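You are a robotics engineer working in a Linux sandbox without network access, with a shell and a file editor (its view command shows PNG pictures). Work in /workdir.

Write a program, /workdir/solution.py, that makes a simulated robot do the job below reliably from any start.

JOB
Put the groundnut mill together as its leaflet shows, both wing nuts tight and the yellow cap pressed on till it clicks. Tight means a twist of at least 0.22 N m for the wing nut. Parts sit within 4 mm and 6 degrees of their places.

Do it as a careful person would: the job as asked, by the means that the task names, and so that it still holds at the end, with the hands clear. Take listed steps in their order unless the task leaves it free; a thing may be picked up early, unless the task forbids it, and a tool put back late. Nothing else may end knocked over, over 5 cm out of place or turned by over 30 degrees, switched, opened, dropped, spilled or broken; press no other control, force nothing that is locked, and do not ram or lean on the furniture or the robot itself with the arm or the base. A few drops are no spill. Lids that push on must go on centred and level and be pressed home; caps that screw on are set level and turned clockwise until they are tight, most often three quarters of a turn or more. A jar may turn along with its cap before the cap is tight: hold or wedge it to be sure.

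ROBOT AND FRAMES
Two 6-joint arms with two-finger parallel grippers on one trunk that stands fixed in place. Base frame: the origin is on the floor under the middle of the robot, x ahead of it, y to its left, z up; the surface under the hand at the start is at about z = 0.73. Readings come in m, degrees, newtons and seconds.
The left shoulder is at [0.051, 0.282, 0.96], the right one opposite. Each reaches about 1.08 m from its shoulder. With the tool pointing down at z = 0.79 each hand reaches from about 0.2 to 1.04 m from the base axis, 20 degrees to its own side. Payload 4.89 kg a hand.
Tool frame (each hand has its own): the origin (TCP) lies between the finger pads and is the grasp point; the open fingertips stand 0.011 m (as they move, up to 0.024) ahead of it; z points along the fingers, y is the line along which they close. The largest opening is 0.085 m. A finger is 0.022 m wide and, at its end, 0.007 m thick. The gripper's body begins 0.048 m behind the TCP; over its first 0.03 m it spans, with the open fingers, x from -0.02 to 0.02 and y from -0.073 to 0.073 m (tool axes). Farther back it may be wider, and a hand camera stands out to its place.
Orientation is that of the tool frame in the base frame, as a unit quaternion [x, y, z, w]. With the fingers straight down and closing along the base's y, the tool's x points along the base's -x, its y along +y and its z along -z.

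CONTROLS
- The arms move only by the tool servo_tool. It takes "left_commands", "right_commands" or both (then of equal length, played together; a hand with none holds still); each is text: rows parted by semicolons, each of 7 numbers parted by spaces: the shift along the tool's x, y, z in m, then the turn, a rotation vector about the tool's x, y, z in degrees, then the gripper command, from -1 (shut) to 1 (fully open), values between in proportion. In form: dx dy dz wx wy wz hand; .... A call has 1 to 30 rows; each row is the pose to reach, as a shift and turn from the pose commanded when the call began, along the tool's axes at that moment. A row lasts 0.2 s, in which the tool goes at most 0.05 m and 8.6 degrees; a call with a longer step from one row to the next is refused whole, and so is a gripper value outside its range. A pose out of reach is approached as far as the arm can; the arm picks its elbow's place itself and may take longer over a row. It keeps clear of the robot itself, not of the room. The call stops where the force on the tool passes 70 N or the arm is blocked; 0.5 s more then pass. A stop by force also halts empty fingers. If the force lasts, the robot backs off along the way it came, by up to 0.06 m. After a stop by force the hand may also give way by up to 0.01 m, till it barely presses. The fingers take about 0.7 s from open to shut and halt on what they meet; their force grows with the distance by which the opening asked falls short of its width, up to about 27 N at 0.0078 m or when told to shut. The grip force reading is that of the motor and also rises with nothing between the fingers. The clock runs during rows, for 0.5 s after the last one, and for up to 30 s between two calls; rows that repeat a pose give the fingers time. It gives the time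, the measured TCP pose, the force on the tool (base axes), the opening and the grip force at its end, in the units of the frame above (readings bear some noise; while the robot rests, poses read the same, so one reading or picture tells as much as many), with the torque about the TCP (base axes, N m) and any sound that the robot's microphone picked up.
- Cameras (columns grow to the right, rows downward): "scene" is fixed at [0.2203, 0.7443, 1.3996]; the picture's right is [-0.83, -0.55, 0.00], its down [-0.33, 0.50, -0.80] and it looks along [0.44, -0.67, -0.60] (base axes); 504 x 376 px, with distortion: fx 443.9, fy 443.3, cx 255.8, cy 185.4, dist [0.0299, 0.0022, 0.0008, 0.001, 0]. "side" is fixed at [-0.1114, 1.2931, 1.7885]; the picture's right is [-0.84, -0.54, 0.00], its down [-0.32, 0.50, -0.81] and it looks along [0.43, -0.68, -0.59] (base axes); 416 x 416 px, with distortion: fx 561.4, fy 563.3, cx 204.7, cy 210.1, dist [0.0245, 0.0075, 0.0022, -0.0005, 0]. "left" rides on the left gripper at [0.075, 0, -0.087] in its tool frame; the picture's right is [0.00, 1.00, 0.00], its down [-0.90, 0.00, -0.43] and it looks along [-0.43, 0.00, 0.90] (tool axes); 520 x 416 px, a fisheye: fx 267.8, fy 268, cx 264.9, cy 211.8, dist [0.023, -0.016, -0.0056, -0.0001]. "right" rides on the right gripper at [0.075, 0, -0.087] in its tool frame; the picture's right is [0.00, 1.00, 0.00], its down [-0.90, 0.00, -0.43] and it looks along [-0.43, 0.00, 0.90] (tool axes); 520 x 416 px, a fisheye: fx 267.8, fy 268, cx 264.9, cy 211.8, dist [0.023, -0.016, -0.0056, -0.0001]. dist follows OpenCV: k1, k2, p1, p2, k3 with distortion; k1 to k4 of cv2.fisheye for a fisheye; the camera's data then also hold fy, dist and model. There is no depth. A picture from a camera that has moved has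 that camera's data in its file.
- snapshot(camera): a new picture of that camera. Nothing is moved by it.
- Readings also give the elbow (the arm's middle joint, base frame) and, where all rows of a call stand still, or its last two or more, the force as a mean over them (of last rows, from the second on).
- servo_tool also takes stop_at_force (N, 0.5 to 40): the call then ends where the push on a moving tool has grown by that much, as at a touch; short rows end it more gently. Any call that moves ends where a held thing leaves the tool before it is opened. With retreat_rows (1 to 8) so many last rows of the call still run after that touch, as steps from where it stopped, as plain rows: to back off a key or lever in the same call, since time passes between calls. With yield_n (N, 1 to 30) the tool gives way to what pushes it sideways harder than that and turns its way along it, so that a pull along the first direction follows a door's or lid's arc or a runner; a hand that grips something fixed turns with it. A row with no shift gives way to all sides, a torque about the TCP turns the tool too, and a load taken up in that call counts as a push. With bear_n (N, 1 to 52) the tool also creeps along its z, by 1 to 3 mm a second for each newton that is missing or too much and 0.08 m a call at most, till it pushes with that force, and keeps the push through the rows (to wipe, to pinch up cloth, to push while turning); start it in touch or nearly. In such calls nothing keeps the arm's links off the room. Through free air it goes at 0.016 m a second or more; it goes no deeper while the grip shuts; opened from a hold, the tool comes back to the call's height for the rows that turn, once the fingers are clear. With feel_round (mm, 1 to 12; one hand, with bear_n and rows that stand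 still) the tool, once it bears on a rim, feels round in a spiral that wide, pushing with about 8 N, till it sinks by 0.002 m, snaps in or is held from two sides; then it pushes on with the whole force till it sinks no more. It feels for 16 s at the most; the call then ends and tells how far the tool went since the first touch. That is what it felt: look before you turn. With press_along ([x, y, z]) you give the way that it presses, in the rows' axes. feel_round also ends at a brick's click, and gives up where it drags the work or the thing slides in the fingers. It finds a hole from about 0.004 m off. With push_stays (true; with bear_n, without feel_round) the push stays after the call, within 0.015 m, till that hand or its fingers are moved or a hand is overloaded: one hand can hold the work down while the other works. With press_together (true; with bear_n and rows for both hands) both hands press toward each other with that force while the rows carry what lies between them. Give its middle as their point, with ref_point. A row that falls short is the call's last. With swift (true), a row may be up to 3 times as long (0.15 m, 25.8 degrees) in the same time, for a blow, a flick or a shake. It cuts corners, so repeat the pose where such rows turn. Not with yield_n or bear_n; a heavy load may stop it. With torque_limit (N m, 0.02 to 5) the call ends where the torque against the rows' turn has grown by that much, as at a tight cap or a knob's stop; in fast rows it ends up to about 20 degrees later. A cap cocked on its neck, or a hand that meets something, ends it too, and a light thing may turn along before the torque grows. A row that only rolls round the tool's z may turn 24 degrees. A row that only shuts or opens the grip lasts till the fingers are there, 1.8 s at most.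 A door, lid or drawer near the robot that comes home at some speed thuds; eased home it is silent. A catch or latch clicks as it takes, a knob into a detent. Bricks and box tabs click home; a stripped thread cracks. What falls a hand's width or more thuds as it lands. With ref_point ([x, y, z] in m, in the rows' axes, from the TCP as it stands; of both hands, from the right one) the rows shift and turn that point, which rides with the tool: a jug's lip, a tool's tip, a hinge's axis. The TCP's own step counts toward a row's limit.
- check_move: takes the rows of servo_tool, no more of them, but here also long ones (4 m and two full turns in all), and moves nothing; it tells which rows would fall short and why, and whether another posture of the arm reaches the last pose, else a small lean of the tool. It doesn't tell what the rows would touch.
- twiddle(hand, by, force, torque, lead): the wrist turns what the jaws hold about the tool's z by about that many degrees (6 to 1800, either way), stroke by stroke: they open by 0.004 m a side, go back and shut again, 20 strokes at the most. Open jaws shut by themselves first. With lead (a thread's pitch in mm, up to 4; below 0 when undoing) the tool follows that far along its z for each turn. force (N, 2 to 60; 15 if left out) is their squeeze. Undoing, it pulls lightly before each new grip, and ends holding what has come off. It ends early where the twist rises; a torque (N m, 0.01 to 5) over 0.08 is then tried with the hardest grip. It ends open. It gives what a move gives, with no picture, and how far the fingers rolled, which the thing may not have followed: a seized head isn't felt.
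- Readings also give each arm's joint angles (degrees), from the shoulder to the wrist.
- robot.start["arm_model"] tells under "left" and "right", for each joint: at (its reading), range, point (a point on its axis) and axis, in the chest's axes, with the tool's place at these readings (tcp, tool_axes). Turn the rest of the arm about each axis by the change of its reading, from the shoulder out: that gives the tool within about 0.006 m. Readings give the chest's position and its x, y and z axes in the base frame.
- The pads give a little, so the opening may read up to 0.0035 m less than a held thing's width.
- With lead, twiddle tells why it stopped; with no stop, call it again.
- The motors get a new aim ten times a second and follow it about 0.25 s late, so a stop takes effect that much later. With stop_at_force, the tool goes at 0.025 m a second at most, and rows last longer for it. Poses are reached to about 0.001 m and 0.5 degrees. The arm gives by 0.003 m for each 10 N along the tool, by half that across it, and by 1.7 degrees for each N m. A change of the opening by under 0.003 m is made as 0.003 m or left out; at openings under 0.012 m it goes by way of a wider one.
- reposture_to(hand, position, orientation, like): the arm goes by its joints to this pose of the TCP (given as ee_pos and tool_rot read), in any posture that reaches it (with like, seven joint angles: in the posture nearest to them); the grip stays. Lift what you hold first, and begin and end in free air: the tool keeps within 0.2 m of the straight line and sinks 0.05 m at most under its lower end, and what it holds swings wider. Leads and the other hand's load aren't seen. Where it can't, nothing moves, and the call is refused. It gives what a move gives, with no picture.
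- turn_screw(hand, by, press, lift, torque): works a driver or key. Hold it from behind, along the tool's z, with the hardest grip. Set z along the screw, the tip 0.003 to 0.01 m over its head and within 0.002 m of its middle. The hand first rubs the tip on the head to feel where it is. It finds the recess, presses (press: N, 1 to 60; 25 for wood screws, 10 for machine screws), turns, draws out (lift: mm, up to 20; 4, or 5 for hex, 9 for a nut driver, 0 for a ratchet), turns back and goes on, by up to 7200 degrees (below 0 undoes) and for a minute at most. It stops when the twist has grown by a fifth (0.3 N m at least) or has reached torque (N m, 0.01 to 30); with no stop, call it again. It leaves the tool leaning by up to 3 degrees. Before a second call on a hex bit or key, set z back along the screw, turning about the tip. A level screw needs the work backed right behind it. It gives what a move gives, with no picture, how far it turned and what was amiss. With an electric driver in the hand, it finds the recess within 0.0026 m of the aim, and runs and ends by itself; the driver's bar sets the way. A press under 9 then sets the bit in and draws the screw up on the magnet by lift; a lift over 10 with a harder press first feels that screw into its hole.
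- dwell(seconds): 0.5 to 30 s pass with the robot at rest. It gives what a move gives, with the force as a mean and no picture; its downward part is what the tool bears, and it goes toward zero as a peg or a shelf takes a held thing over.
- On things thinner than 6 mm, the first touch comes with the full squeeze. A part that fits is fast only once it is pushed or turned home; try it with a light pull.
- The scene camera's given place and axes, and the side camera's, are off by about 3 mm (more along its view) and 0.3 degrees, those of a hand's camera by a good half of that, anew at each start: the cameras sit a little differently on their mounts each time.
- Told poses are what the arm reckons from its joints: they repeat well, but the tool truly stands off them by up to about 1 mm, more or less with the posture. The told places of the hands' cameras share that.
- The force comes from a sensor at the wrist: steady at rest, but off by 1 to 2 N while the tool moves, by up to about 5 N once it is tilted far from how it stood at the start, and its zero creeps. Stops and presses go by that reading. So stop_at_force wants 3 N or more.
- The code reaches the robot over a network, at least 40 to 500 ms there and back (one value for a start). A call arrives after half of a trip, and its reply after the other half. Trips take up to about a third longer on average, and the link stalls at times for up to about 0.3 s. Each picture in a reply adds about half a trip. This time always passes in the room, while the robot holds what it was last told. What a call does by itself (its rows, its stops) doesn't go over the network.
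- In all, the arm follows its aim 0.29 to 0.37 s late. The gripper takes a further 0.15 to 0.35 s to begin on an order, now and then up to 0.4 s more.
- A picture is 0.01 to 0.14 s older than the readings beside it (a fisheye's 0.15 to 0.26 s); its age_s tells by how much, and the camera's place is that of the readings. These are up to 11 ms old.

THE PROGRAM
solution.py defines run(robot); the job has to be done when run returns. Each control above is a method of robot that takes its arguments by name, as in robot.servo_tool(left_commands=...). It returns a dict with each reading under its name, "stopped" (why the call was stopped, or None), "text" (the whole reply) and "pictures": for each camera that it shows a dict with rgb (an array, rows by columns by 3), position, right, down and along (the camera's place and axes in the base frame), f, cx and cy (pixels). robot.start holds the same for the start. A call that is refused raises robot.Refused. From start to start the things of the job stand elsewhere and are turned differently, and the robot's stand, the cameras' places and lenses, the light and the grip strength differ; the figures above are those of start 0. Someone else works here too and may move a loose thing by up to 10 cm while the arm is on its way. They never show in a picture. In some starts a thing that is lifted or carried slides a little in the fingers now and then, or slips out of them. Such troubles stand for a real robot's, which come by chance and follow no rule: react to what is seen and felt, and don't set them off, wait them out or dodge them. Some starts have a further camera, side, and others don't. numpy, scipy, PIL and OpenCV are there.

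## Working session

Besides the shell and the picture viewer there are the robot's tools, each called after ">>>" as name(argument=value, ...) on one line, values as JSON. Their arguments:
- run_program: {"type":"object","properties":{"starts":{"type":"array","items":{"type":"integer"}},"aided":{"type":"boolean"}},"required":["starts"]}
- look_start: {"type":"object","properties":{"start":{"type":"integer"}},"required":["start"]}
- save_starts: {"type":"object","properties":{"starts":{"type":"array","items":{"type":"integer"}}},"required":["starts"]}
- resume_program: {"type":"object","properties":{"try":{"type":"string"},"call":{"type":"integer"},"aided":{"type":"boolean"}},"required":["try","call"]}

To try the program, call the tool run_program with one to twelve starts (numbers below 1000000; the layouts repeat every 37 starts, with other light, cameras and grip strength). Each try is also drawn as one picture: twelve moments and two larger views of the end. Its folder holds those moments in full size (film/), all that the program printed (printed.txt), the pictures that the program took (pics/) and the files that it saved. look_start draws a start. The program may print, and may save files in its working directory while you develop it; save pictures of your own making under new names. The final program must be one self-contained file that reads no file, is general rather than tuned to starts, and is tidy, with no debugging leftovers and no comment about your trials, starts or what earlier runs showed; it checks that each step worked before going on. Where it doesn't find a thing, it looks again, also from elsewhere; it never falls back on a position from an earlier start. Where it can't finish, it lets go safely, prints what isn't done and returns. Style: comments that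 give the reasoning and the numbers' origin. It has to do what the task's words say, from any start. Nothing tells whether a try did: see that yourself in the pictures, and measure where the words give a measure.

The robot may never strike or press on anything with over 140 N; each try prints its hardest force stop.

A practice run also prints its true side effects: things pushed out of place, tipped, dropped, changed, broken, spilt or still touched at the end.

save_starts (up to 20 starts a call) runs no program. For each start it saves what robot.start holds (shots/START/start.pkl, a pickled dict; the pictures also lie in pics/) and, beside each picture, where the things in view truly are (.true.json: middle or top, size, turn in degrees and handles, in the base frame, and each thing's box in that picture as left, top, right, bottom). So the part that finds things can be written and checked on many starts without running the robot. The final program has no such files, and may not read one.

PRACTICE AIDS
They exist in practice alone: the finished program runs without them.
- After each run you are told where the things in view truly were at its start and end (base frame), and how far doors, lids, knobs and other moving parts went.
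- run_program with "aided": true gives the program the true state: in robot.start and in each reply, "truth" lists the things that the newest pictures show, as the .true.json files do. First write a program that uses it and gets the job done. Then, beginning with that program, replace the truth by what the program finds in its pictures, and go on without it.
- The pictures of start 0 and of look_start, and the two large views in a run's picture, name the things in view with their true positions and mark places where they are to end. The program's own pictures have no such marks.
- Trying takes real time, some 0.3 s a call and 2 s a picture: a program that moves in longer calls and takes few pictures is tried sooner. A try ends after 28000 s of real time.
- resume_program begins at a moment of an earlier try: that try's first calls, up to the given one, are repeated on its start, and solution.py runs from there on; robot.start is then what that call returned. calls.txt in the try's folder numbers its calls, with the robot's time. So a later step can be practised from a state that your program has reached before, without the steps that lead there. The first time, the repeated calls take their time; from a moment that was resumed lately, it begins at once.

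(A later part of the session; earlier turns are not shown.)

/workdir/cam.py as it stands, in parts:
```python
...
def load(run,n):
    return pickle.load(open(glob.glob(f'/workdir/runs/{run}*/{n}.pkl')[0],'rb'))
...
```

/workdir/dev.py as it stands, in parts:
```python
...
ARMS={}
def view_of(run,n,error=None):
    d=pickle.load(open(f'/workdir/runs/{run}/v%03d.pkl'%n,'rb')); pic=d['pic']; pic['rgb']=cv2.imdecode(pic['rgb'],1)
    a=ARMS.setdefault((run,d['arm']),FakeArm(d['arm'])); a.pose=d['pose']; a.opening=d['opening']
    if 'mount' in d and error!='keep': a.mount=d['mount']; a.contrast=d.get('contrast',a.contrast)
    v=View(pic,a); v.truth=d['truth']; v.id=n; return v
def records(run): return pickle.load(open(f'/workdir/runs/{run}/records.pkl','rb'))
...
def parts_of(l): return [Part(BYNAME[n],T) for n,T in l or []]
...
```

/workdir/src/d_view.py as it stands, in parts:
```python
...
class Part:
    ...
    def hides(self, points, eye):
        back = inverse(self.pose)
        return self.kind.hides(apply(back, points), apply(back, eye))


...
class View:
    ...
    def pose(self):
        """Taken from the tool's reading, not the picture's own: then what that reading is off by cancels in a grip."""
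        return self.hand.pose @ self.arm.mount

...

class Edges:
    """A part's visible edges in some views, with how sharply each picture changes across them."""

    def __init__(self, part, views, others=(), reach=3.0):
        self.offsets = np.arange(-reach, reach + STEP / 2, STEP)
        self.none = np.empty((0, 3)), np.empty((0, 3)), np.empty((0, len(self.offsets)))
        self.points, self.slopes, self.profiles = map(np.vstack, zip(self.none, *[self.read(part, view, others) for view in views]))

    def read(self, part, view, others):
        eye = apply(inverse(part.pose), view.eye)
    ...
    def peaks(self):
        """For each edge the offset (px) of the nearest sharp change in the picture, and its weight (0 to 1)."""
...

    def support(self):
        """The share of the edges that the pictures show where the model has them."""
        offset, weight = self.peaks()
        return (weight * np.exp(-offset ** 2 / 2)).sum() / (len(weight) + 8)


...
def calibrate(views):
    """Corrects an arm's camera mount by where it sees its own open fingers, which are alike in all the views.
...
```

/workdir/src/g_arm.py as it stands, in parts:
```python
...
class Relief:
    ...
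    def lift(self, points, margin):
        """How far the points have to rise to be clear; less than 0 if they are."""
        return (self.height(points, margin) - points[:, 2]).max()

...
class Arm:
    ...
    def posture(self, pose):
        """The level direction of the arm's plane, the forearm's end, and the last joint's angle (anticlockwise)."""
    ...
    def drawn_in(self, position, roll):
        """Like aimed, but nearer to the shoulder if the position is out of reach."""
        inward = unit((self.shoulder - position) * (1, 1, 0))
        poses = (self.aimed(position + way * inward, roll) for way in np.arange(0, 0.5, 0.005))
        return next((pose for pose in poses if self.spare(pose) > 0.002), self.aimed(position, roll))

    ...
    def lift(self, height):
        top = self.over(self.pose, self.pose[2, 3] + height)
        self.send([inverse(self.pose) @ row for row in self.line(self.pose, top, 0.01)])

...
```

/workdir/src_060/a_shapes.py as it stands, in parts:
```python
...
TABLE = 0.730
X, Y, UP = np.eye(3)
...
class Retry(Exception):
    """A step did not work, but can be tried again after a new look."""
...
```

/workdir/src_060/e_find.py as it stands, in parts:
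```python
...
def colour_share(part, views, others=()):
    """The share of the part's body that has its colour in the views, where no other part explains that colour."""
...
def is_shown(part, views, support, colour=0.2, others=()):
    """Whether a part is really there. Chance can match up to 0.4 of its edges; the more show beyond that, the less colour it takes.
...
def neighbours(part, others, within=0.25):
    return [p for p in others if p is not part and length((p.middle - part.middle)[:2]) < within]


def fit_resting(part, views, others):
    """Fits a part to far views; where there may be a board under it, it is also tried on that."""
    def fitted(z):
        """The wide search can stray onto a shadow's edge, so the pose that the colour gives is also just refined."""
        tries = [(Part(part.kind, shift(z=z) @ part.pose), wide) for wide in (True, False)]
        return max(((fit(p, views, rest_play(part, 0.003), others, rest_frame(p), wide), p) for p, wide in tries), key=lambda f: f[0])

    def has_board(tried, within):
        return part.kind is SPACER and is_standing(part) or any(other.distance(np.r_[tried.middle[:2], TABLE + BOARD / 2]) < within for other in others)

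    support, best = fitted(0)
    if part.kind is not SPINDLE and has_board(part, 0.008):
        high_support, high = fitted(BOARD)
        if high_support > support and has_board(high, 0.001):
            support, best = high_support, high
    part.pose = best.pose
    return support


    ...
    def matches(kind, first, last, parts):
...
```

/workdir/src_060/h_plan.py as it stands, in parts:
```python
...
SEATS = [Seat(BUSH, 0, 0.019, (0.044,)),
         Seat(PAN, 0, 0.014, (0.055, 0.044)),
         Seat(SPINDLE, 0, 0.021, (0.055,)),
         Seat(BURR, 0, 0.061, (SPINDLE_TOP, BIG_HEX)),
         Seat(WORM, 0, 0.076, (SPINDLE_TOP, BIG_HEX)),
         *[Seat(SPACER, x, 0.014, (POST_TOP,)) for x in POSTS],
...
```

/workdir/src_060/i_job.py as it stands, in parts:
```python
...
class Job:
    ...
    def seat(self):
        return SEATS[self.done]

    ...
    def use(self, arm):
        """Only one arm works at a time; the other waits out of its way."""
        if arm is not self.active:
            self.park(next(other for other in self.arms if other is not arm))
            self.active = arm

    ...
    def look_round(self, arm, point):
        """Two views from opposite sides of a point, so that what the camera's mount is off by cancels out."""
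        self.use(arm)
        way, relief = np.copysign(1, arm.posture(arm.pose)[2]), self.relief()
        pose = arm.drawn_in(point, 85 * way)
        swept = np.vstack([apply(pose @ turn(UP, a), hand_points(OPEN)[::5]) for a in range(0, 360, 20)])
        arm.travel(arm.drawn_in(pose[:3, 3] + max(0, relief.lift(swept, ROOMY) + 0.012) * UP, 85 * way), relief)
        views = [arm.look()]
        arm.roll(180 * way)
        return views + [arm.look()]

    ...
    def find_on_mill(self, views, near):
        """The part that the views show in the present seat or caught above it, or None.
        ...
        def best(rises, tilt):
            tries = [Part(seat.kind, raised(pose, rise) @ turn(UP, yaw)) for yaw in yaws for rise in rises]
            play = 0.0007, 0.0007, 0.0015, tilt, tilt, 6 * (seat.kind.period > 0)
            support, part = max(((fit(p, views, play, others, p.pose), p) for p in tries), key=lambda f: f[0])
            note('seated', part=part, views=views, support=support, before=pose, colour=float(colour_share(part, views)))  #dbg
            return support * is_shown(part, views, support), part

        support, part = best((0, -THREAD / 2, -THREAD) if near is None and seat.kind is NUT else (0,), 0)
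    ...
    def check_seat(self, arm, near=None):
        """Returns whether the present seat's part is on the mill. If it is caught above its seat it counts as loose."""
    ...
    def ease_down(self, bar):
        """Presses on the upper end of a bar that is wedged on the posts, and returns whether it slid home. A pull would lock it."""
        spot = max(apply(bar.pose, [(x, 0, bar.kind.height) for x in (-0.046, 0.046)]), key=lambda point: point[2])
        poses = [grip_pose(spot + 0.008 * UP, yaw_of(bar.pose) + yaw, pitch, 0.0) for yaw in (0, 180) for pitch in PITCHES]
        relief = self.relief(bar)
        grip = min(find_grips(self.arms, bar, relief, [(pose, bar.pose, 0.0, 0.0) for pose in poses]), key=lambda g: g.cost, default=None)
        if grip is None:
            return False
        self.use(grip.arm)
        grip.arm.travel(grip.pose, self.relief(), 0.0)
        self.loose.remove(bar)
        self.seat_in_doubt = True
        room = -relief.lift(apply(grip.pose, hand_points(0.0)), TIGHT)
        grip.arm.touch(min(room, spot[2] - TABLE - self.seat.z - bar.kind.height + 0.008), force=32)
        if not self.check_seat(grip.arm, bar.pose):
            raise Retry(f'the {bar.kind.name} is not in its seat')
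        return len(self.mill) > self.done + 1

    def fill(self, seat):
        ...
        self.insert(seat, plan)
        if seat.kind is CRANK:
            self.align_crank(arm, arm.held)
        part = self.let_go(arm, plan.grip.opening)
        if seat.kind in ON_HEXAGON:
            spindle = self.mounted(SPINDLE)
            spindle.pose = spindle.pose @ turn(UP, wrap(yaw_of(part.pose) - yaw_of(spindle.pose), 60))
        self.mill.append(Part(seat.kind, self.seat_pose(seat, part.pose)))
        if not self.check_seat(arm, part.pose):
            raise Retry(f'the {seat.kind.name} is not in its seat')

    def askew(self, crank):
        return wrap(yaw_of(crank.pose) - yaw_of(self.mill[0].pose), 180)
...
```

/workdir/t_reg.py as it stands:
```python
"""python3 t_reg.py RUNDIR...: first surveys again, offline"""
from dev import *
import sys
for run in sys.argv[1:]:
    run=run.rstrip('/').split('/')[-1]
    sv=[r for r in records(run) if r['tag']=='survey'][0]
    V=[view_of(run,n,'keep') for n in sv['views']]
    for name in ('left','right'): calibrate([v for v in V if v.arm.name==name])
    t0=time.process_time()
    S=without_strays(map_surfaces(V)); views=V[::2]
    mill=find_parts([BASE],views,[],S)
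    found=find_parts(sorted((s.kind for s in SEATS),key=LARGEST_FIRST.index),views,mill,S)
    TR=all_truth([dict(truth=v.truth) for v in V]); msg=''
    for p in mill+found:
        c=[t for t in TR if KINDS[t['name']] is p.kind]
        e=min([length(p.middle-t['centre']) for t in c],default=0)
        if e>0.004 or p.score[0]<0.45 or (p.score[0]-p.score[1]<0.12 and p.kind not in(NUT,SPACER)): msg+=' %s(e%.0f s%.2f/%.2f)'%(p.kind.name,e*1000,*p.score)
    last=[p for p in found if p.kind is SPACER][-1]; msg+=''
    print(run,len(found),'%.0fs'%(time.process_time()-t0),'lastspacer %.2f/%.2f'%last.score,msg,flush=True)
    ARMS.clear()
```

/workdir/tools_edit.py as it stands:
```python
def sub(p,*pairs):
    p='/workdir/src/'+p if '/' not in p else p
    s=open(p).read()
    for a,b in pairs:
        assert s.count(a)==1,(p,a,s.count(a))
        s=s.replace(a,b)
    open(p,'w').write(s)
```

```bash
cd /workdir; cat > t_fp.py <<'EOF'
"""empty seats versus filled ones"""
from dev import *
import sys,os
LOGS=[]
def note(tag,**k): LOGS.append(k)
import dev; dev.note=note
out=[]
for run in sys.argv[2:]:
    R=records(run); sv=[r for r in R if r['tag']=='survey'][0]
    V=[view_of(run,n,'keep') for n in sv['views']]
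    C={}
    for name in ('left','right'):
        vs=[v for v in V if v.arm.name==name]; calibrate(vs); C[name]=vs[0].arm.contrast
    for v in V[::5]: v.colours
    for i,r in enumerate(R):
        if r['tag']=='seated' and R[i-1]['tag']!='seated':
            nxt=[q for q in R[i:i+4] if q['tag']=='retry']
            if nxt or len(r['views'])!=2: continue
            later=[q for q in R[i:] if q['tag']!='seated']
            if not later: continue
            mill=parts_of(later[0]['mill'])
            vs=[view_of(run,n) for n in r['views']]
            for v in vs: v.arm.contrast=C[v.arm.name]
            if mill[-1].kind.name!=r['part'][0]: continue
            for filled in (1,0):
                job=Job.__new__(Job); job.done=len(mill)-1-filled; job.mill=mill[:job.done+1]
                if job.done>=len(SEATS): continue
                LOGS.clear(); p=job.find_on_mill(vs,None)
                verdict='absent' if p is None else 'caught' if p.pose[2,3]>TABLE+job.seat.z+0.004 else 'seated'
                out.append((run,r['views'],job.done,job.seat.kind.name,filled,verdict,[(round(float(k['support']),2),round(k['colour'],2)) for k in LOGS]))
    ARMS.clear(); pickle.dump(out,open(sys.argv[1],'wb'))
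EOF
A=$(ls runs | grep -E '^(057|060)' | tr '\n' ' '); echo $A; B=$(ls runs | grep -E '^(052)' | tr '\n' ' ')
(timeout 560 python3 t_fp.py fp0.pkl $(ls runs | grep -E '^060') & timeout 560 python3 t_fp.py fp1.pkl $(ls runs | grep -E '^057') ; wait)
python3 - <<'EOF'
import pickle,collections,numpy as np
O=pickle.load(open('/workdir/fp0.pkl','rb'))+pickle.load(open('/workdir/fp1.pkl','rb'))
for k in sorted({(o[2],o[3]) for o in O}):
    for f in (1,0):
        S=[o for o in O if (o[2],o[3])==k and o[4]==f]
        if S:
            s=np.array([o[6][0] for o in S])
            print(k,f,dict(collections.Counter(o[5] for o in S)),'sup',s[:,0].min(),np.median(s[:,0]).round(2),s[:,0].max(),'col',s[:,1].min(),np.median(s[:,1]).round(2),s[:,1].max())
EOF
```

```text
057_start445 057_start447 057_start448 057_start450 057_start451 057_start453 057_start456 057_start480 060_start457 060_start459 060_start461 060_start462 060_start463 060_start465 060_start466 060_start488
(0, 'bush') 1 {'seated': 15} sup 0.48 0.57 0.61 col 0.81 0.85 0.9
(1, 'pan') 1 {'seated': 16} sup 0.58 0.63 0.73 col 0.57 0.72 0.78
(1, 'pan') 0 {'absent': 15} sup 0.05 0.06 0.09 col 0.0 0.0 0.0
(2, 'spindle') 1 {'seated': 16} sup 0.36 0.44 0.51 col 0.38 0.49 0.65
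(2, 'spindle') 0 {'absent': 16} sup 0.04 0.08 0.11 col 0.0 0.0 0.03
(3, 'burr') 1 {'seated': 16} sup 0.27 0.38 0.51 col 0.89 0.92 0.94
(3, 'burr') 0 {'seated': 10, 'absent': 5, 'caught': 1} sup 0.17 0.22 0.24 col 0.49 0.68 0.74
(4, 'worm') 1 {'seated': 16} sup 0.48 0.57 0.66 col 0.75 0.8 0.85
(4, 'worm') 0 {'absent': 16} sup 0.02 0.06 0.14 col 0.17 0.4 0.56
(5, 'spacer') 1 {'seated': 16} sup 0.36 0.46 0.6 col 0.3 0.46 0.56
(5, 'spacer') 0 {'absent': 15, 'seated': 1} sup 0.03 0.15 0.36 col 0.0 0.08 0.24
(6, 'spacer') 1 {'seated': 15} sup 0.44 0.49 0.59 col 0.39 0.44 0.61
(6, 'spacer') 0 {'absent': 16} sup 0.04 0.13 0.35 col 0.0 0.02 0.18
(7, 'plate') 1 {'seated': 15} sup 0.42 0.48 0.57 col 0.74 0.84 0.93
(7, 'plate') 0 {'absent': 15} sup 0.14 0.17 0.21 col 0.12 0.14 0.17
(8, 'hopper') 1 {'seated': 14} sup 0.66 0.74 0.82 col 0.73 0.8 0.88
(8, 'hopper') 0 {'absent': 15} sup 0.14 0.15 0.19 col 0.05 0.11 0.15
(9, 'spacer') 1 {'seated': 15} sup 0.46 0.57 0.66 col 0.36 0.55 0.63
(9, 'spacer') 0 {'absent': 14} sup 0.09 0.16 0.3 col 0.01 0.07 0.14
(10, 'spacer') 1 {'seated': 13} sup 0.54 0.62 0.67 col 0.42 0.57 0.68
(10, 'spacer') 0 {'absent': 15} sup 0.11 0.15 0.25 col 0.02 0.06 0.13
(11, 'bridge') 1 {'seated': 13} sup 0.54 0.59 0.66 col 0.56 0.64 0.7
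(11, 'bridge') 0 {'absent': 13} sup 0.06 0.15 0.21 col 0.0 0.0 0.0
(12, 'wing nut') 1 {'seated': 28} sup 0.41 0.48 0.55 col 0.39 0.53 0.63
(12, 'wing nut') 0 {'absent': 13} sup 0.19 0.24 0.3 col 0.0 0.0 0.06
(13, 'wing nut') 1 {'seated': 26} sup 0.44 0.5 0.59 col 0.36 0.47 0.63
(13, 'wing nut') 0 {'absent': 28} sup 0.2 0.23 0.3 col 0.0 0.0 0.0
(14, 'crank') 1 {'seated': 13} sup 0.26 0.41 0.47 col 0.77 0.9 0.92
(14, 'crank') 0 {'seated': 26} sup 0.2 0.23 0.27 col 0.21 0.34 0.42
(15, 'cap') 1 {'seated': 13} sup 0.64 0.69 0.72 col 0.91 0.94 0.97
(15, 'cap') 0 {'absent': 13} sup 0.1 0.13 0.23 col 0.0 0.0 0.0
```

```bash
cd /workdir; python3 - <<'EOF'
s=open('t_fp.py').read()
s=s.replace("[(round(float(k['support']),2),round(k['colour'],2)) for k in LOGS]))","[(round(float(k['support']),2),round(k['colour'],2),*hidden(k['part'],job.mill,vs)) for k in LOGS]))")
s=s.replace("out=[]\n","""out=[]
def hidden(part,mill,views):
    def total(extra):
        E=[Edges(p,views,[*neighbours(p,mill),*extra]) for p in mill]
        return np.sum([(e.support()*(len(e.points)+8),len(e.points)) for e in E],axis=0)
    s,n=total([])-total([part])
    return round(s/(n+8),2),int(n),len(Edges(part,views,mill).points)
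""",1)
open('t_fp.py','w').write(s)
EOF
cat > t_fp2.py <<'EOF'
import pickle,collections,numpy as np
O=pickle.load(open('/workdir/fp0.pkl','rb'))+pickle.load(open('/workdir/fp1.pkl','rb'))
def q(a): return '%.2f/%.2f/%.2f'%(a.min(),np.median(a),a.max())
for k in sorted({(o[2],o[3]) for o in O}):
    for f in (1,0):
        S=[o for o in O if (o[2],o[3])==k and o[4]==f]
        if S:
            s=np.array([o[6][0] for o in S])
            print(k,f,dict(collections.Counter(o[5] for o in S)),'sup',q(s[:,0]),'col',q(s[:,1]),'hid',q(s[:,2]),'diff',q(s[:,0]-s[:,2]),'n',np.median(s[:,3]),np.median(s[:,4]))
EOF
(timeout 570 python3 t_fp.py fp0.pkl $(ls runs | grep -E '^060') & timeout 570 python3 t_fp.py fp1.pkl $(ls runs | grep -E '^057') ; wait); python3 t_fp2.py
```

```text
(0, 'bush') 1 {'seated': 15} sup 0.48/0.57/0.61 col 0.81/0.85/0.90 hid 0.05/0.10/0.14 diff 0.39/0.46/0.52 n 56.0 333.0
(1, 'pan') 1 {'seated': 16} sup 0.58/0.63/0.73 col 0.57/0.72/0.78 hid 0.00/0.31/0.60 diff 0.00/0.38/0.73 n 14.0 762.5
(1, 'pan') 0 {'absent': 15} sup 0.05/0.06/0.09 col 0.00/0.00/0.00 hid 0.00/0.32/0.43 diff -0.36/-0.26/0.08 n 19.0 757.0
(2, 'spindle') 1 {'seated': 16} sup 0.36/0.45/0.51 col 0.38/0.49/0.65 hid 0.10/0.15/0.20 diff 0.21/0.29/0.37 n 286.0 451.5
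(2, 'spindle') 0 {'absent': 16} sup 0.04/0.08/0.11 col 0.00/0.00/0.03 hid 0.40/0.55/0.65 diff -0.57/-0.45/-0.35 n 334.5 551.0
(3, 'burr') 1 {'seated': 16} sup 0.27/0.38/0.51 col 0.89/0.93/0.94 hid 0.02/0.04/0.08 diff 0.23/0.34/0.47 n 549.0 298.0
(3, 'burr') 0 {'seated': 10, 'absent': 5, 'caught': 1} sup 0.17/0.22/0.24 col 0.49/0.68/0.74 hid 0.41/0.48/0.58 diff -0.36/-0.28/-0.20 n 546.0 284.0
(4, 'worm') 1 {'seated': 16} sup 0.48/0.57/0.66 col 0.75/0.80/0.85 hid 0.15/0.19/0.35 diff 0.24/0.38/0.49 n 71.0 252.0
(4, 'worm') 0 {'absent': 16} sup 0.02/0.06/0.14 col 0.17/0.40/0.56 hid 0.18/0.29/0.35 diff -0.29/-0.21/-0.08 n 75.5 250.5
(5, 'spacer') 1 {'seated': 16} sup 0.36/0.46/0.60 col 0.30/0.46/0.56 hid 0.00/0.08/0.38 diff 0.18/0.39/0.58 n 50.5 137.0
(5, 'spacer') 0 {'absent': 15, 'seated': 1} sup 0.03/0.15/0.36 col 0.00/0.08/0.24 hid 0.00/0.31/0.55 diff -0.47/-0.09/0.36 n 26.5 114.0
(6, 'spacer') 1 {'seated': 15} sup 0.44/0.49/0.59 col 0.39/0.44/0.61 hid 0.00/0.04/0.39 diff 0.10/0.43/0.57 n 51.0 139.0
(6, 'spacer') 0 {'absent': 16} sup 0.04/0.13/0.35 col 0.00/0.03/0.18 hid 0.00/0.36/0.57 diff -0.46/-0.17/0.35 n 27.5 134.0
(7, 'plate') 1 {'seated': 15} sup 0.42/0.48/0.57 col 0.74/0.84/0.93 hid 0.05/0.07/0.09 diff 0.33/0.42/0.51 n 583.0 551.0
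(7, 'plate') 0 {'absent': 15} sup 0.14/0.17/0.21 col 0.12/0.14/0.17 hid 0.37/0.43/0.59 diff -0.38/-0.28/-0.20 n 550.0 554.0
(8, 'hopper') 1 {'seated': 14} sup 0.66/0.74/0.82 col 0.73/0.80/0.88 hid 0.14/0.18/0.21 diff 0.49/0.56/0.63 n 528.0 456.0
(8, 'hopper') 0 {'absent': 15} sup 0.14/0.15/0.19 col 0.05/0.11/0.15 hid 0.39/0.48/0.58 diff -0.43/-0.33/-0.23 n 543.0 456.0
(9, 'spacer') 1 {'seated': 15} sup 0.46/0.57/0.66 col 0.36/0.55/0.63 hid 0.01/0.05/0.17 diff 0.43/0.52/0.61 n 71.0 163.0
(9, 'spacer') 0 {'absent': 14} sup 0.09/0.17/0.30 col 0.01/0.07/0.14 hid 0.20/0.36/0.48 diff -0.34/-0.18/-0.03 n 73.0 159.5
(10, 'spacer') 1 {'seated': 13} sup 0.54/0.62/0.67 col 0.42/0.57/0.68 hid 0.01/0.04/0.21 diff 0.46/0.55/0.63 n 71.0 164.0
(10, 'spacer') 0 {'absent': 15} sup 0.11/0.15/0.25 col 0.02/0.06/0.13 hid 0.29/0.38/0.68 diff -0.53/-0.24/-0.09 n 73.0 165.0
(11, 'bridge') 1 {'seated': 13} sup 0.54/0.59/0.66 col 0.56/0.64/0.70 hid 0.05/0.07/0.10 diff 0.48/0.51/0.59 n 778.0 519.0
(11, 'bridge') 0 {'absent': 13} sup 0.06/0.15/0.21 col 0.00/0.00/0.00 hid 0.38/0.47/0.60 diff -0.44/-0.31/-0.24 n 724.0 518.0
(12, 'wing nut') 1 {'seated': 28} sup 0.41/0.47/0.55 col 0.39/0.53/0.63 hid 0.08/0.17/0.30 diff 0.17/0.31/0.46 n 53.5 309.5
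(12, 'wing nut') 0 {'absent': 13} sup 0.19/0.24/0.30 col 0.00/0.00/0.06 hid 0.48/0.54/0.65 diff -0.40/-0.29/-0.23 n 56.0 303.0
(13, 'wing nut') 1 {'seated': 26} sup 0.44/0.51/0.59 col 0.36/0.47/0.63 hid 0.07/0.18/0.30 diff 0.23/0.33/0.46 n 52.0 306.0
(13, 'wing nut') 0 {'absent': 28} sup 0.20/0.23/0.30 col 0.00/0.00/0.00 hid 0.36/0.55/0.63 diff -0.41/-0.32/-0.14 n 59.0 302.0
(14, 'crank') 1 {'seated': 13} sup 0.26/0.41/0.47 col 0.77/0.90/0.92 hid 0.05/0.07/0.13 diff 0.13/0.35/0.40 n 529.0 446.0
(14, 'crank') 0 {'seated': 26} sup 0.20/0.23/0.27 col 0.21/0.34/0.42 hid 0.38/0.46/0.54 diff -0.33/-0.21/-0.15 n 562.5 403.0
(15, 'cap') 1 {'seated': 13} sup 0.64/0.69/0.72 col 0.91/0.94/0.97 hid 0.02/0.04/0.11 diff 0.59/0.64/0.68 n 167.0 229.0
(15, 'cap') 0 {'absent': 13} sup 0.10/0.13/0.23 col 0.00/0.00/0.00 hid 0.09/0.41/0.50 diff -0.36/-0.28/0.14 n 162.0 229.0
```

```bash
cd /workdir; cat > e1.py <<'EOF'
from tools_edit import sub
sub('d_view.py',
('''    def support(self):
        """The share of the edges that the pictures show where the model has them."""
        offset, weight = self.peaks()
        return (weight * np.exp(-offset ** 2 / 2)).sum() / (len(weight) + 8)
''','''    def matches(self):
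        offset, weight = self.peaks()
        return weight * np.exp(-offset ** 2 / 2)

    def support(self, which=slice(None)):
        """The share of the edges that the pictures show where the model has them."""
        return share(self.matches()[which])
'''.replace("def support(self, which=slice(None))","def support(self)").replace("[which]","")),
('''class Edges:
''','''def share(matches):
    """Like their mean, but a few prove little."""
    return np.sum(matches) / (len(matches) + 8)


class Edges:
'''))
sub('e_find.py',
('''def fit_resting(''','''def seen_through(part, views, others):
    """The support for those of the others' edges that the part should hide; it passes the part's own if that is not there."""
    hidden = []
    for other, view in itertools.product(others, views):
        edges = Edges(other, [view], neighbours(other, others))
        hidden.extend(edges.matches()[part.hides(edges.points, view.eye)])
    return share(hidden)


def fit_resting('''))
sub('i_job.py',
("""            note('seated', part=part, views=views, support=support, before=pose, colour=float(colour_share(part, views)))  #dbg
            return support * is_shown(part, views, support), part
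""","""            note('seated', part=part, views=views, support=support, before=pose, colour=float(colour_share(part, views)), through=float(seen_through(part, views, others)))  #dbg
            return support * (is_shown(part, views, support) and (support > 0.45 or support > seen_through(part, views, others))), part
"""),
('''        """Two views from opposite sides of a point, so that what the camera's mount is off by cancels out."""
        self.use(arm)
        way, relief = np.copysign(1, arm.posture(arm.pose)[2]), self.relief()
        pose = arm.drawn_in(point, 85 * way)
''','''        """Two views from opposite sides of a point, so that what the camera's mount is off by cancels out.

        After a setback they are other sides.
        """
        self.use(arm)
        way, relief = np.copysign(1, arm.posture(arm.pose)[2]), self.relief()
        roll = way * (85, 125, 50)[self.setbacks % 3]
        pose = arm.drawn_in(point, roll)
'''),
("+ 0.012) * UP, 85 * way), relief)","+ 0.012) * UP, roll), relief)"),
("""+ 0.008), force=32)
""","""+ 0.008), force=32)
        grip.arm.lift(0.02)
"""),
("""        if not self.check_seat(arm, part.pose):
            raise Retry(f'the {seat.kind.name} is not in its seat')
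""","""        if not self.check_seat(arm, part.pose):
            self.seat_in_doubt = True  # one look is not enough to gainsay the touch
            raise Retry(f'the {seat.kind.name} is not in its seat')
"""))
EOF
python3 e1.py; grep -n "def hides" -A22 src/a_shapes.py; sed -i 's/,\*hidden(k\[.part.\],job.mill,vs))/,round(k["through"],2),0,0)/' t_fp.py; grep -n through t_fp.py
(timeout 570 python3 t_fp.py fp0.pkl $(ls runs | grep -E '^051') & timeout 570 python3 t_fp.py fp1.pkl $(ls runs | grep -E '^052') ; wait); python3 t_fp2.py
```

```text
174:    def hides(self, points, eye):
175-        """Which points the shape screens from the eye; each ray is sampled where it crosses a solid's box."""
176-        ray = eye - points + 1e-12
177-        start = 0.0012 / length(ray)
178-        hidden = np.zeros(len(points), bool)
179-        for s in self.solids:
180-            a, b = (s.low - points) / ray, (s.high - points) / ray
181-            enter, leave = np.maximum(np.minimum(a, b).max(1), start), np.minimum(np.maximum(a, b).min(1), 1)
182-            k = np.flatnonzero((leave > enter) & ~hidden)
183-            if len(k):
184-                t = np.linspace(enter[k], leave[k], 12, axis=1)
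185-                hidden[k] = (s.distance(points[k, None] + t[..., None] * ray[k, None]) < -0.0002).any(1)
186-        return hidden
187-
188-
189-def grid(low, high, spacing):
190-    """The points of a regular grid that is centred in a box, as an array with one axis per coordinate."""
191-    axes = [(a + b) / 2 + spacing * (np.arange(n) - (n - 1) / 2)
192-            for a, b in zip(low, high) for n in [int((b - a) / spacing) + 1]]
193-    return np.stack(np.meshgrid(*axes, indexing='ij'), -1)
194-
195-
196-class Kind(Shape):
36:                out.append((run,r['views'],job.done,job.seat.kind.name,filled,verdict,[(round(float(k['support']),2),round(k['colour'],2),round(k["through"],2),0,0) for k in LOGS]))
(0, 'bush') 1 {'seated': 15} sup 0.48/0.59/0.69 col 0.83/0.86/0.89 hid 0.04/0.09/0.14 diff 0.38/0.49/0.64 n 0.0 0.0
(1, 'pan') 1 {'seated': 15} sup 0.55/0.66/0.71 col 0.61/0.76/0.84 hid 0.00/0.30/0.54 diff 0.12/0.40/0.68 n 0.0 0.0
(1, 'pan') 0 {'absent': 15} sup 0.05/0.07/0.08 col 0.00/0.00/0.00 hid 0.00/0.26/0.43 diff -0.37/-0.20/0.08 n 0.0 0.0
(2, 'spindle') 1 {'seated': 15} sup 0.33/0.42/0.49 col 0.36/0.45/0.55 hid 0.09/0.15/0.19 diff 0.19/0.28/0.34 n 0.0 0.0
(2, 'spindle') 0 {'absent': 15} sup 0.03/0.06/0.11 col 0.00/0.00/0.04 hid 0.44/0.52/0.59 diff -0.53/-0.45/-0.37 n 0.0 0.0
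(3, 'burr') 1 {'seated': 15} sup 0.25/0.36/0.44 col 0.89/0.93/0.95 hid 0.02/0.03/0.05 diff 0.23/0.33/0.41 n 0.0 0.0
(3, 'burr') 0 {'absent': 15} sup 0.16/0.21/0.26 col 0.51/0.69/0.79 hid 0.40/0.45/0.55 diff -0.32/-0.26/-0.18 n 0.0 0.0
(4, 'worm') 1 {'seated': 14} sup 0.52/0.58/0.64 col 0.73/0.79/0.84 hid 0.14/0.19/0.33 diff 0.23/0.40/0.45 n 0.0 0.0
(4, 'worm') 0 {'absent': 15} sup 0.02/0.05/0.10 col 0.17/0.39/0.48 hid 0.15/0.22/0.41 diff -0.35/-0.17/-0.07 n 0.0 0.0
(5, 'spacer') 1 {'seated': 15} sup 0.40/0.45/0.55 col 0.37/0.51/0.54 hid 0.00/0.02/0.26 diff 0.19/0.41/0.54 n 0.0 0.0
(5, 'spacer') 0 {'absent': 14} sup 0.04/0.10/0.21 col 0.00/0.11/0.22 hid 0.00/0.17/0.54 diff -0.41/-0.10/0.21 n 0.0 0.0
(6, 'spacer') 1 {'seated': 15} sup 0.41/0.54/0.64 col 0.30/0.46/0.57 hid 0.00/0.02/0.19 diff 0.23/0.50/0.60 n 0.0 0.0
(6, 'spacer') 0 {'absent': 15} sup 0.05/0.10/0.28 col 0.00/0.02/0.20 hid 0.00/0.35/0.51 diff -0.44/-0.19/0.25 n 0.0 0.0
(7, 'plate') 1 {'seated': 15} sup 0.36/0.50/0.53 col 0.78/0.87/0.95 hid 0.03/0.06/0.10 diff 0.31/0.44/0.48 n 0.0 0.0
(7, 'plate') 0 {'absent': 15} sup 0.12/0.17/0.20 col 0.10/0.14/0.19 hid 0.35/0.48/0.54 diff -0.37/-0.31/-0.17 n 0.0 0.0
(8, 'hopper') 1 {'seated': 15} sup 0.62/0.76/0.81 col 0.68/0.80/0.89 hid 0.14/0.19/0.22 diff 0.43/0.58/0.66 n 0.0 0.0
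(8, 'hopper') 0 {'absent': 15} sup 0.13/0.14/0.17 col 0.04/0.09/0.14 hid 0.36/0.48/0.54 diff -0.41/-0.34/-0.19 n 0.0 0.0
(9, 'spacer') 1 {'seated': 16} sup 0.44/0.58/0.62 col 0.43/0.51/0.68 hid 0.01/0.04/0.21 diff 0.37/0.53/0.57 n 0.0 0.0
(9, 'spacer') 0 {'absent': 15} sup 0.10/0.13/0.22 col 0.01/0.08/0.13 hid 0.23/0.34/0.50 diff -0.31/-0.22/-0.09 n 0.0 0.0
(10, 'spacer') 1 {'seated': 12} sup 0.54/0.64/0.69 col 0.36/0.56/0.73 hid 0.01/0.04/0.08 diff 0.52/0.59/0.68 n 0.0 0.0
(10, 'spacer') 0 {'absent': 16} sup 0.10/0.15/0.27 col 0.01/0.05/0.11 hid 0.28/0.43/0.64 diff -0.52/-0.31/-0.07 n 0.0 0.0
(11, 'bridge') 1 {'seated': 13} sup 0.51/0.59/0.64 col 0.58/0.65/0.73 hid 0.04/0.06/0.10 diff 0.47/0.52/0.57 n 0.0 0.0
(11, 'bridge') 0 {'absent': 12} sup 0.07/0.14/0.22 col 0.00/0.00/0.00 hid 0.37/0.51/0.56 diff -0.48/-0.34/-0.24 n 0.0 0.0
(12, 'wing nut') 1 {'seated': 28} sup 0.42/0.47/0.59 col 0.38/0.54/0.64 hid 0.09/0.15/0.23 diff 0.22/0.32/0.44 n 0.0 0.0
(12, 'wing nut') 0 {'absent': 13} sup 0.22/0.26/0.28 col 0.00/0.00/0.03 hid 0.35/0.51/0.59 diff -0.34/-0.25/-0.09 n 0.0 0.0
(13, 'wing nut') 1 {'seated': 27} sup 0.44/0.51/0.58 col 0.36/0.50/0.61 hid 0.06/0.17/0.29 diff 0.26/0.33/0.43 n 0.0 0.0
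(13, 'wing nut') 0 {'absent': 28} sup 0.19/0.23/0.26 col 0.00/0.00/0.00 hid 0.35/0.54/0.66 diff -0.45/-0.30/-0.11 n 0.0 0.0
(14, 'crank') 1 {'seated': 14} sup 0.35/0.40/0.43 col 0.77/0.91/0.92 hid 0.04/0.07/0.09 diff 0.28/0.33/0.37 n 0.0 0.0
(14, 'crank') 0 {'absent': 27} sup 0.18/0.23/0.27 col 0.14/0.34/0.44 hid 0.35/0.43/0.50 diff -0.27/-0.22/-0.12 n 0.0 0.0
(15, 'cap') 1 {'seated': 14} sup 0.60/0.70/0.77 col 0.90/0.95/0.96 hid 0.02/0.05/0.08 diff 0.57/0.65/0.75 n 0.0 0.0
(15, 'cap') 0 {'absent': 14} sup 0.09/0.14/0.21 col 0.00/0.00/0.00 hid 0.35/0.40/0.44 diff -0.32/-0.26/-0.18 n 0.0 0.0
```

```bash
cd /workdir; head -3 o0.txt; wc -l o0.txt o1.txt; cp o1.txt o1_old.txt; ls runs | grep -E '^(050|051|052|057|060)' > o0.txt; (cat o0.txt | xargs -P2 -n4 python3 t_reg.py > o1.txt); sort o1.txt | cut -c1-200
```

```text
runs/033_start14
runs/033_start24
runs/033_start27
  47 o0.txt
  32 o1.txt
  79 total
050_start421 16 25s lastspacer 0.58/0.27 
050_start423 16 23s lastspacer 0.46/0.35 
050_start427 16 40s lastspacer 0.42/0.29  spacer(e0 s0.42/0.29)
050_start431 16 24s lastspacer 0.70/0.21 
050_start432 16 24s lastspacer 0.76/0.68 
050_start433 16 23s lastspacer 0.65/0.32 
050_start434 16 26s lastspacer 0.63/0.27 
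050_start435 16 24s lastspacer 0.64/0.29 
051_start436 16 26s lastspacer 0.67/0.30 
051_start437 16 25s lastspacer 0.67/0.26 
051_start438 16 25s lastspacer 0.65/0.24 
051_start439 16 23s lastspacer 0.54/0.23 
051_start440 16 26s lastspacer 0.69/0.27 
051_start441 16 26s lastspacer 0.71/0.25 
051_start442 16 24s lastspacer 0.61/0.25 
051_start443 16 32s lastspacer 0.66/0.31  crank(e1 s0.41/0.11)
052_start444 16 26s lastspacer 0.73/0.26 
052_start446 16 24s lastspacer 0.74/0.22 
052_start449 16 25s lastspacer 0.74/0.53  spacer(e4 s0.74/0.53)
052_start451 16 26s lastspacer 0.63/0.29 
052_start452 16 27s lastspacer 0.67/0.27  spacer(e5 s0.69/0.67)
052_start454 16 23s lastspacer 0.69/0.28 
052_start455 16 25s lastspacer 0.59/0.23 
052_start464 16 26s lastspacer 0.67/0.31 
057_start445 16 29s lastspacer 0.72/0.61 
057_start447 16 26s lastspacer 0.55/0.25 
057_start448 16 24s lastspacer 0.70/0.30 
057_start450 16 24s lastspacer 0.64/0.26  spacer(e5 s0.64/0.26)
057_start451 16 27s lastspacer 0.63/0.30 
057_start453 16 26s lastspacer 0.81/0.28 
057_start456 16 23s lastspacer 0.69/0.26 
057_start480 16 24s lastspacer 0.62/0.52 
060_start457 16 24s lastspacer 0.59/0.26 
060_start459 16 25s lastspacer 0.63/0.25 
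060_start461 16 24s lastspacer 0.71/0.28 
060_start462 16 23s lastspacer 0.60/0.25 
060_start463 16 24s lastspacer 0.58/0.25 
060_start465 16 24s lastspacer 0.64/0.25 
060_start466 16 23s lastspacer 0.66/0.26 
060_start488 16 23s lastspacer 0.48/0.29  wing nut(e6 s0.42/0.34) wing nut(e4 s0.34/0.05)
```

```bash
cd /workdir; python3 build.py; python3 -c "
for s in (467,488,487,458,460,470,473,477): print(s,s%37)"
```

```text
2439 lines
467 23
488 7
487 6
458 14
460 16
470 26
473 29
477 33
```

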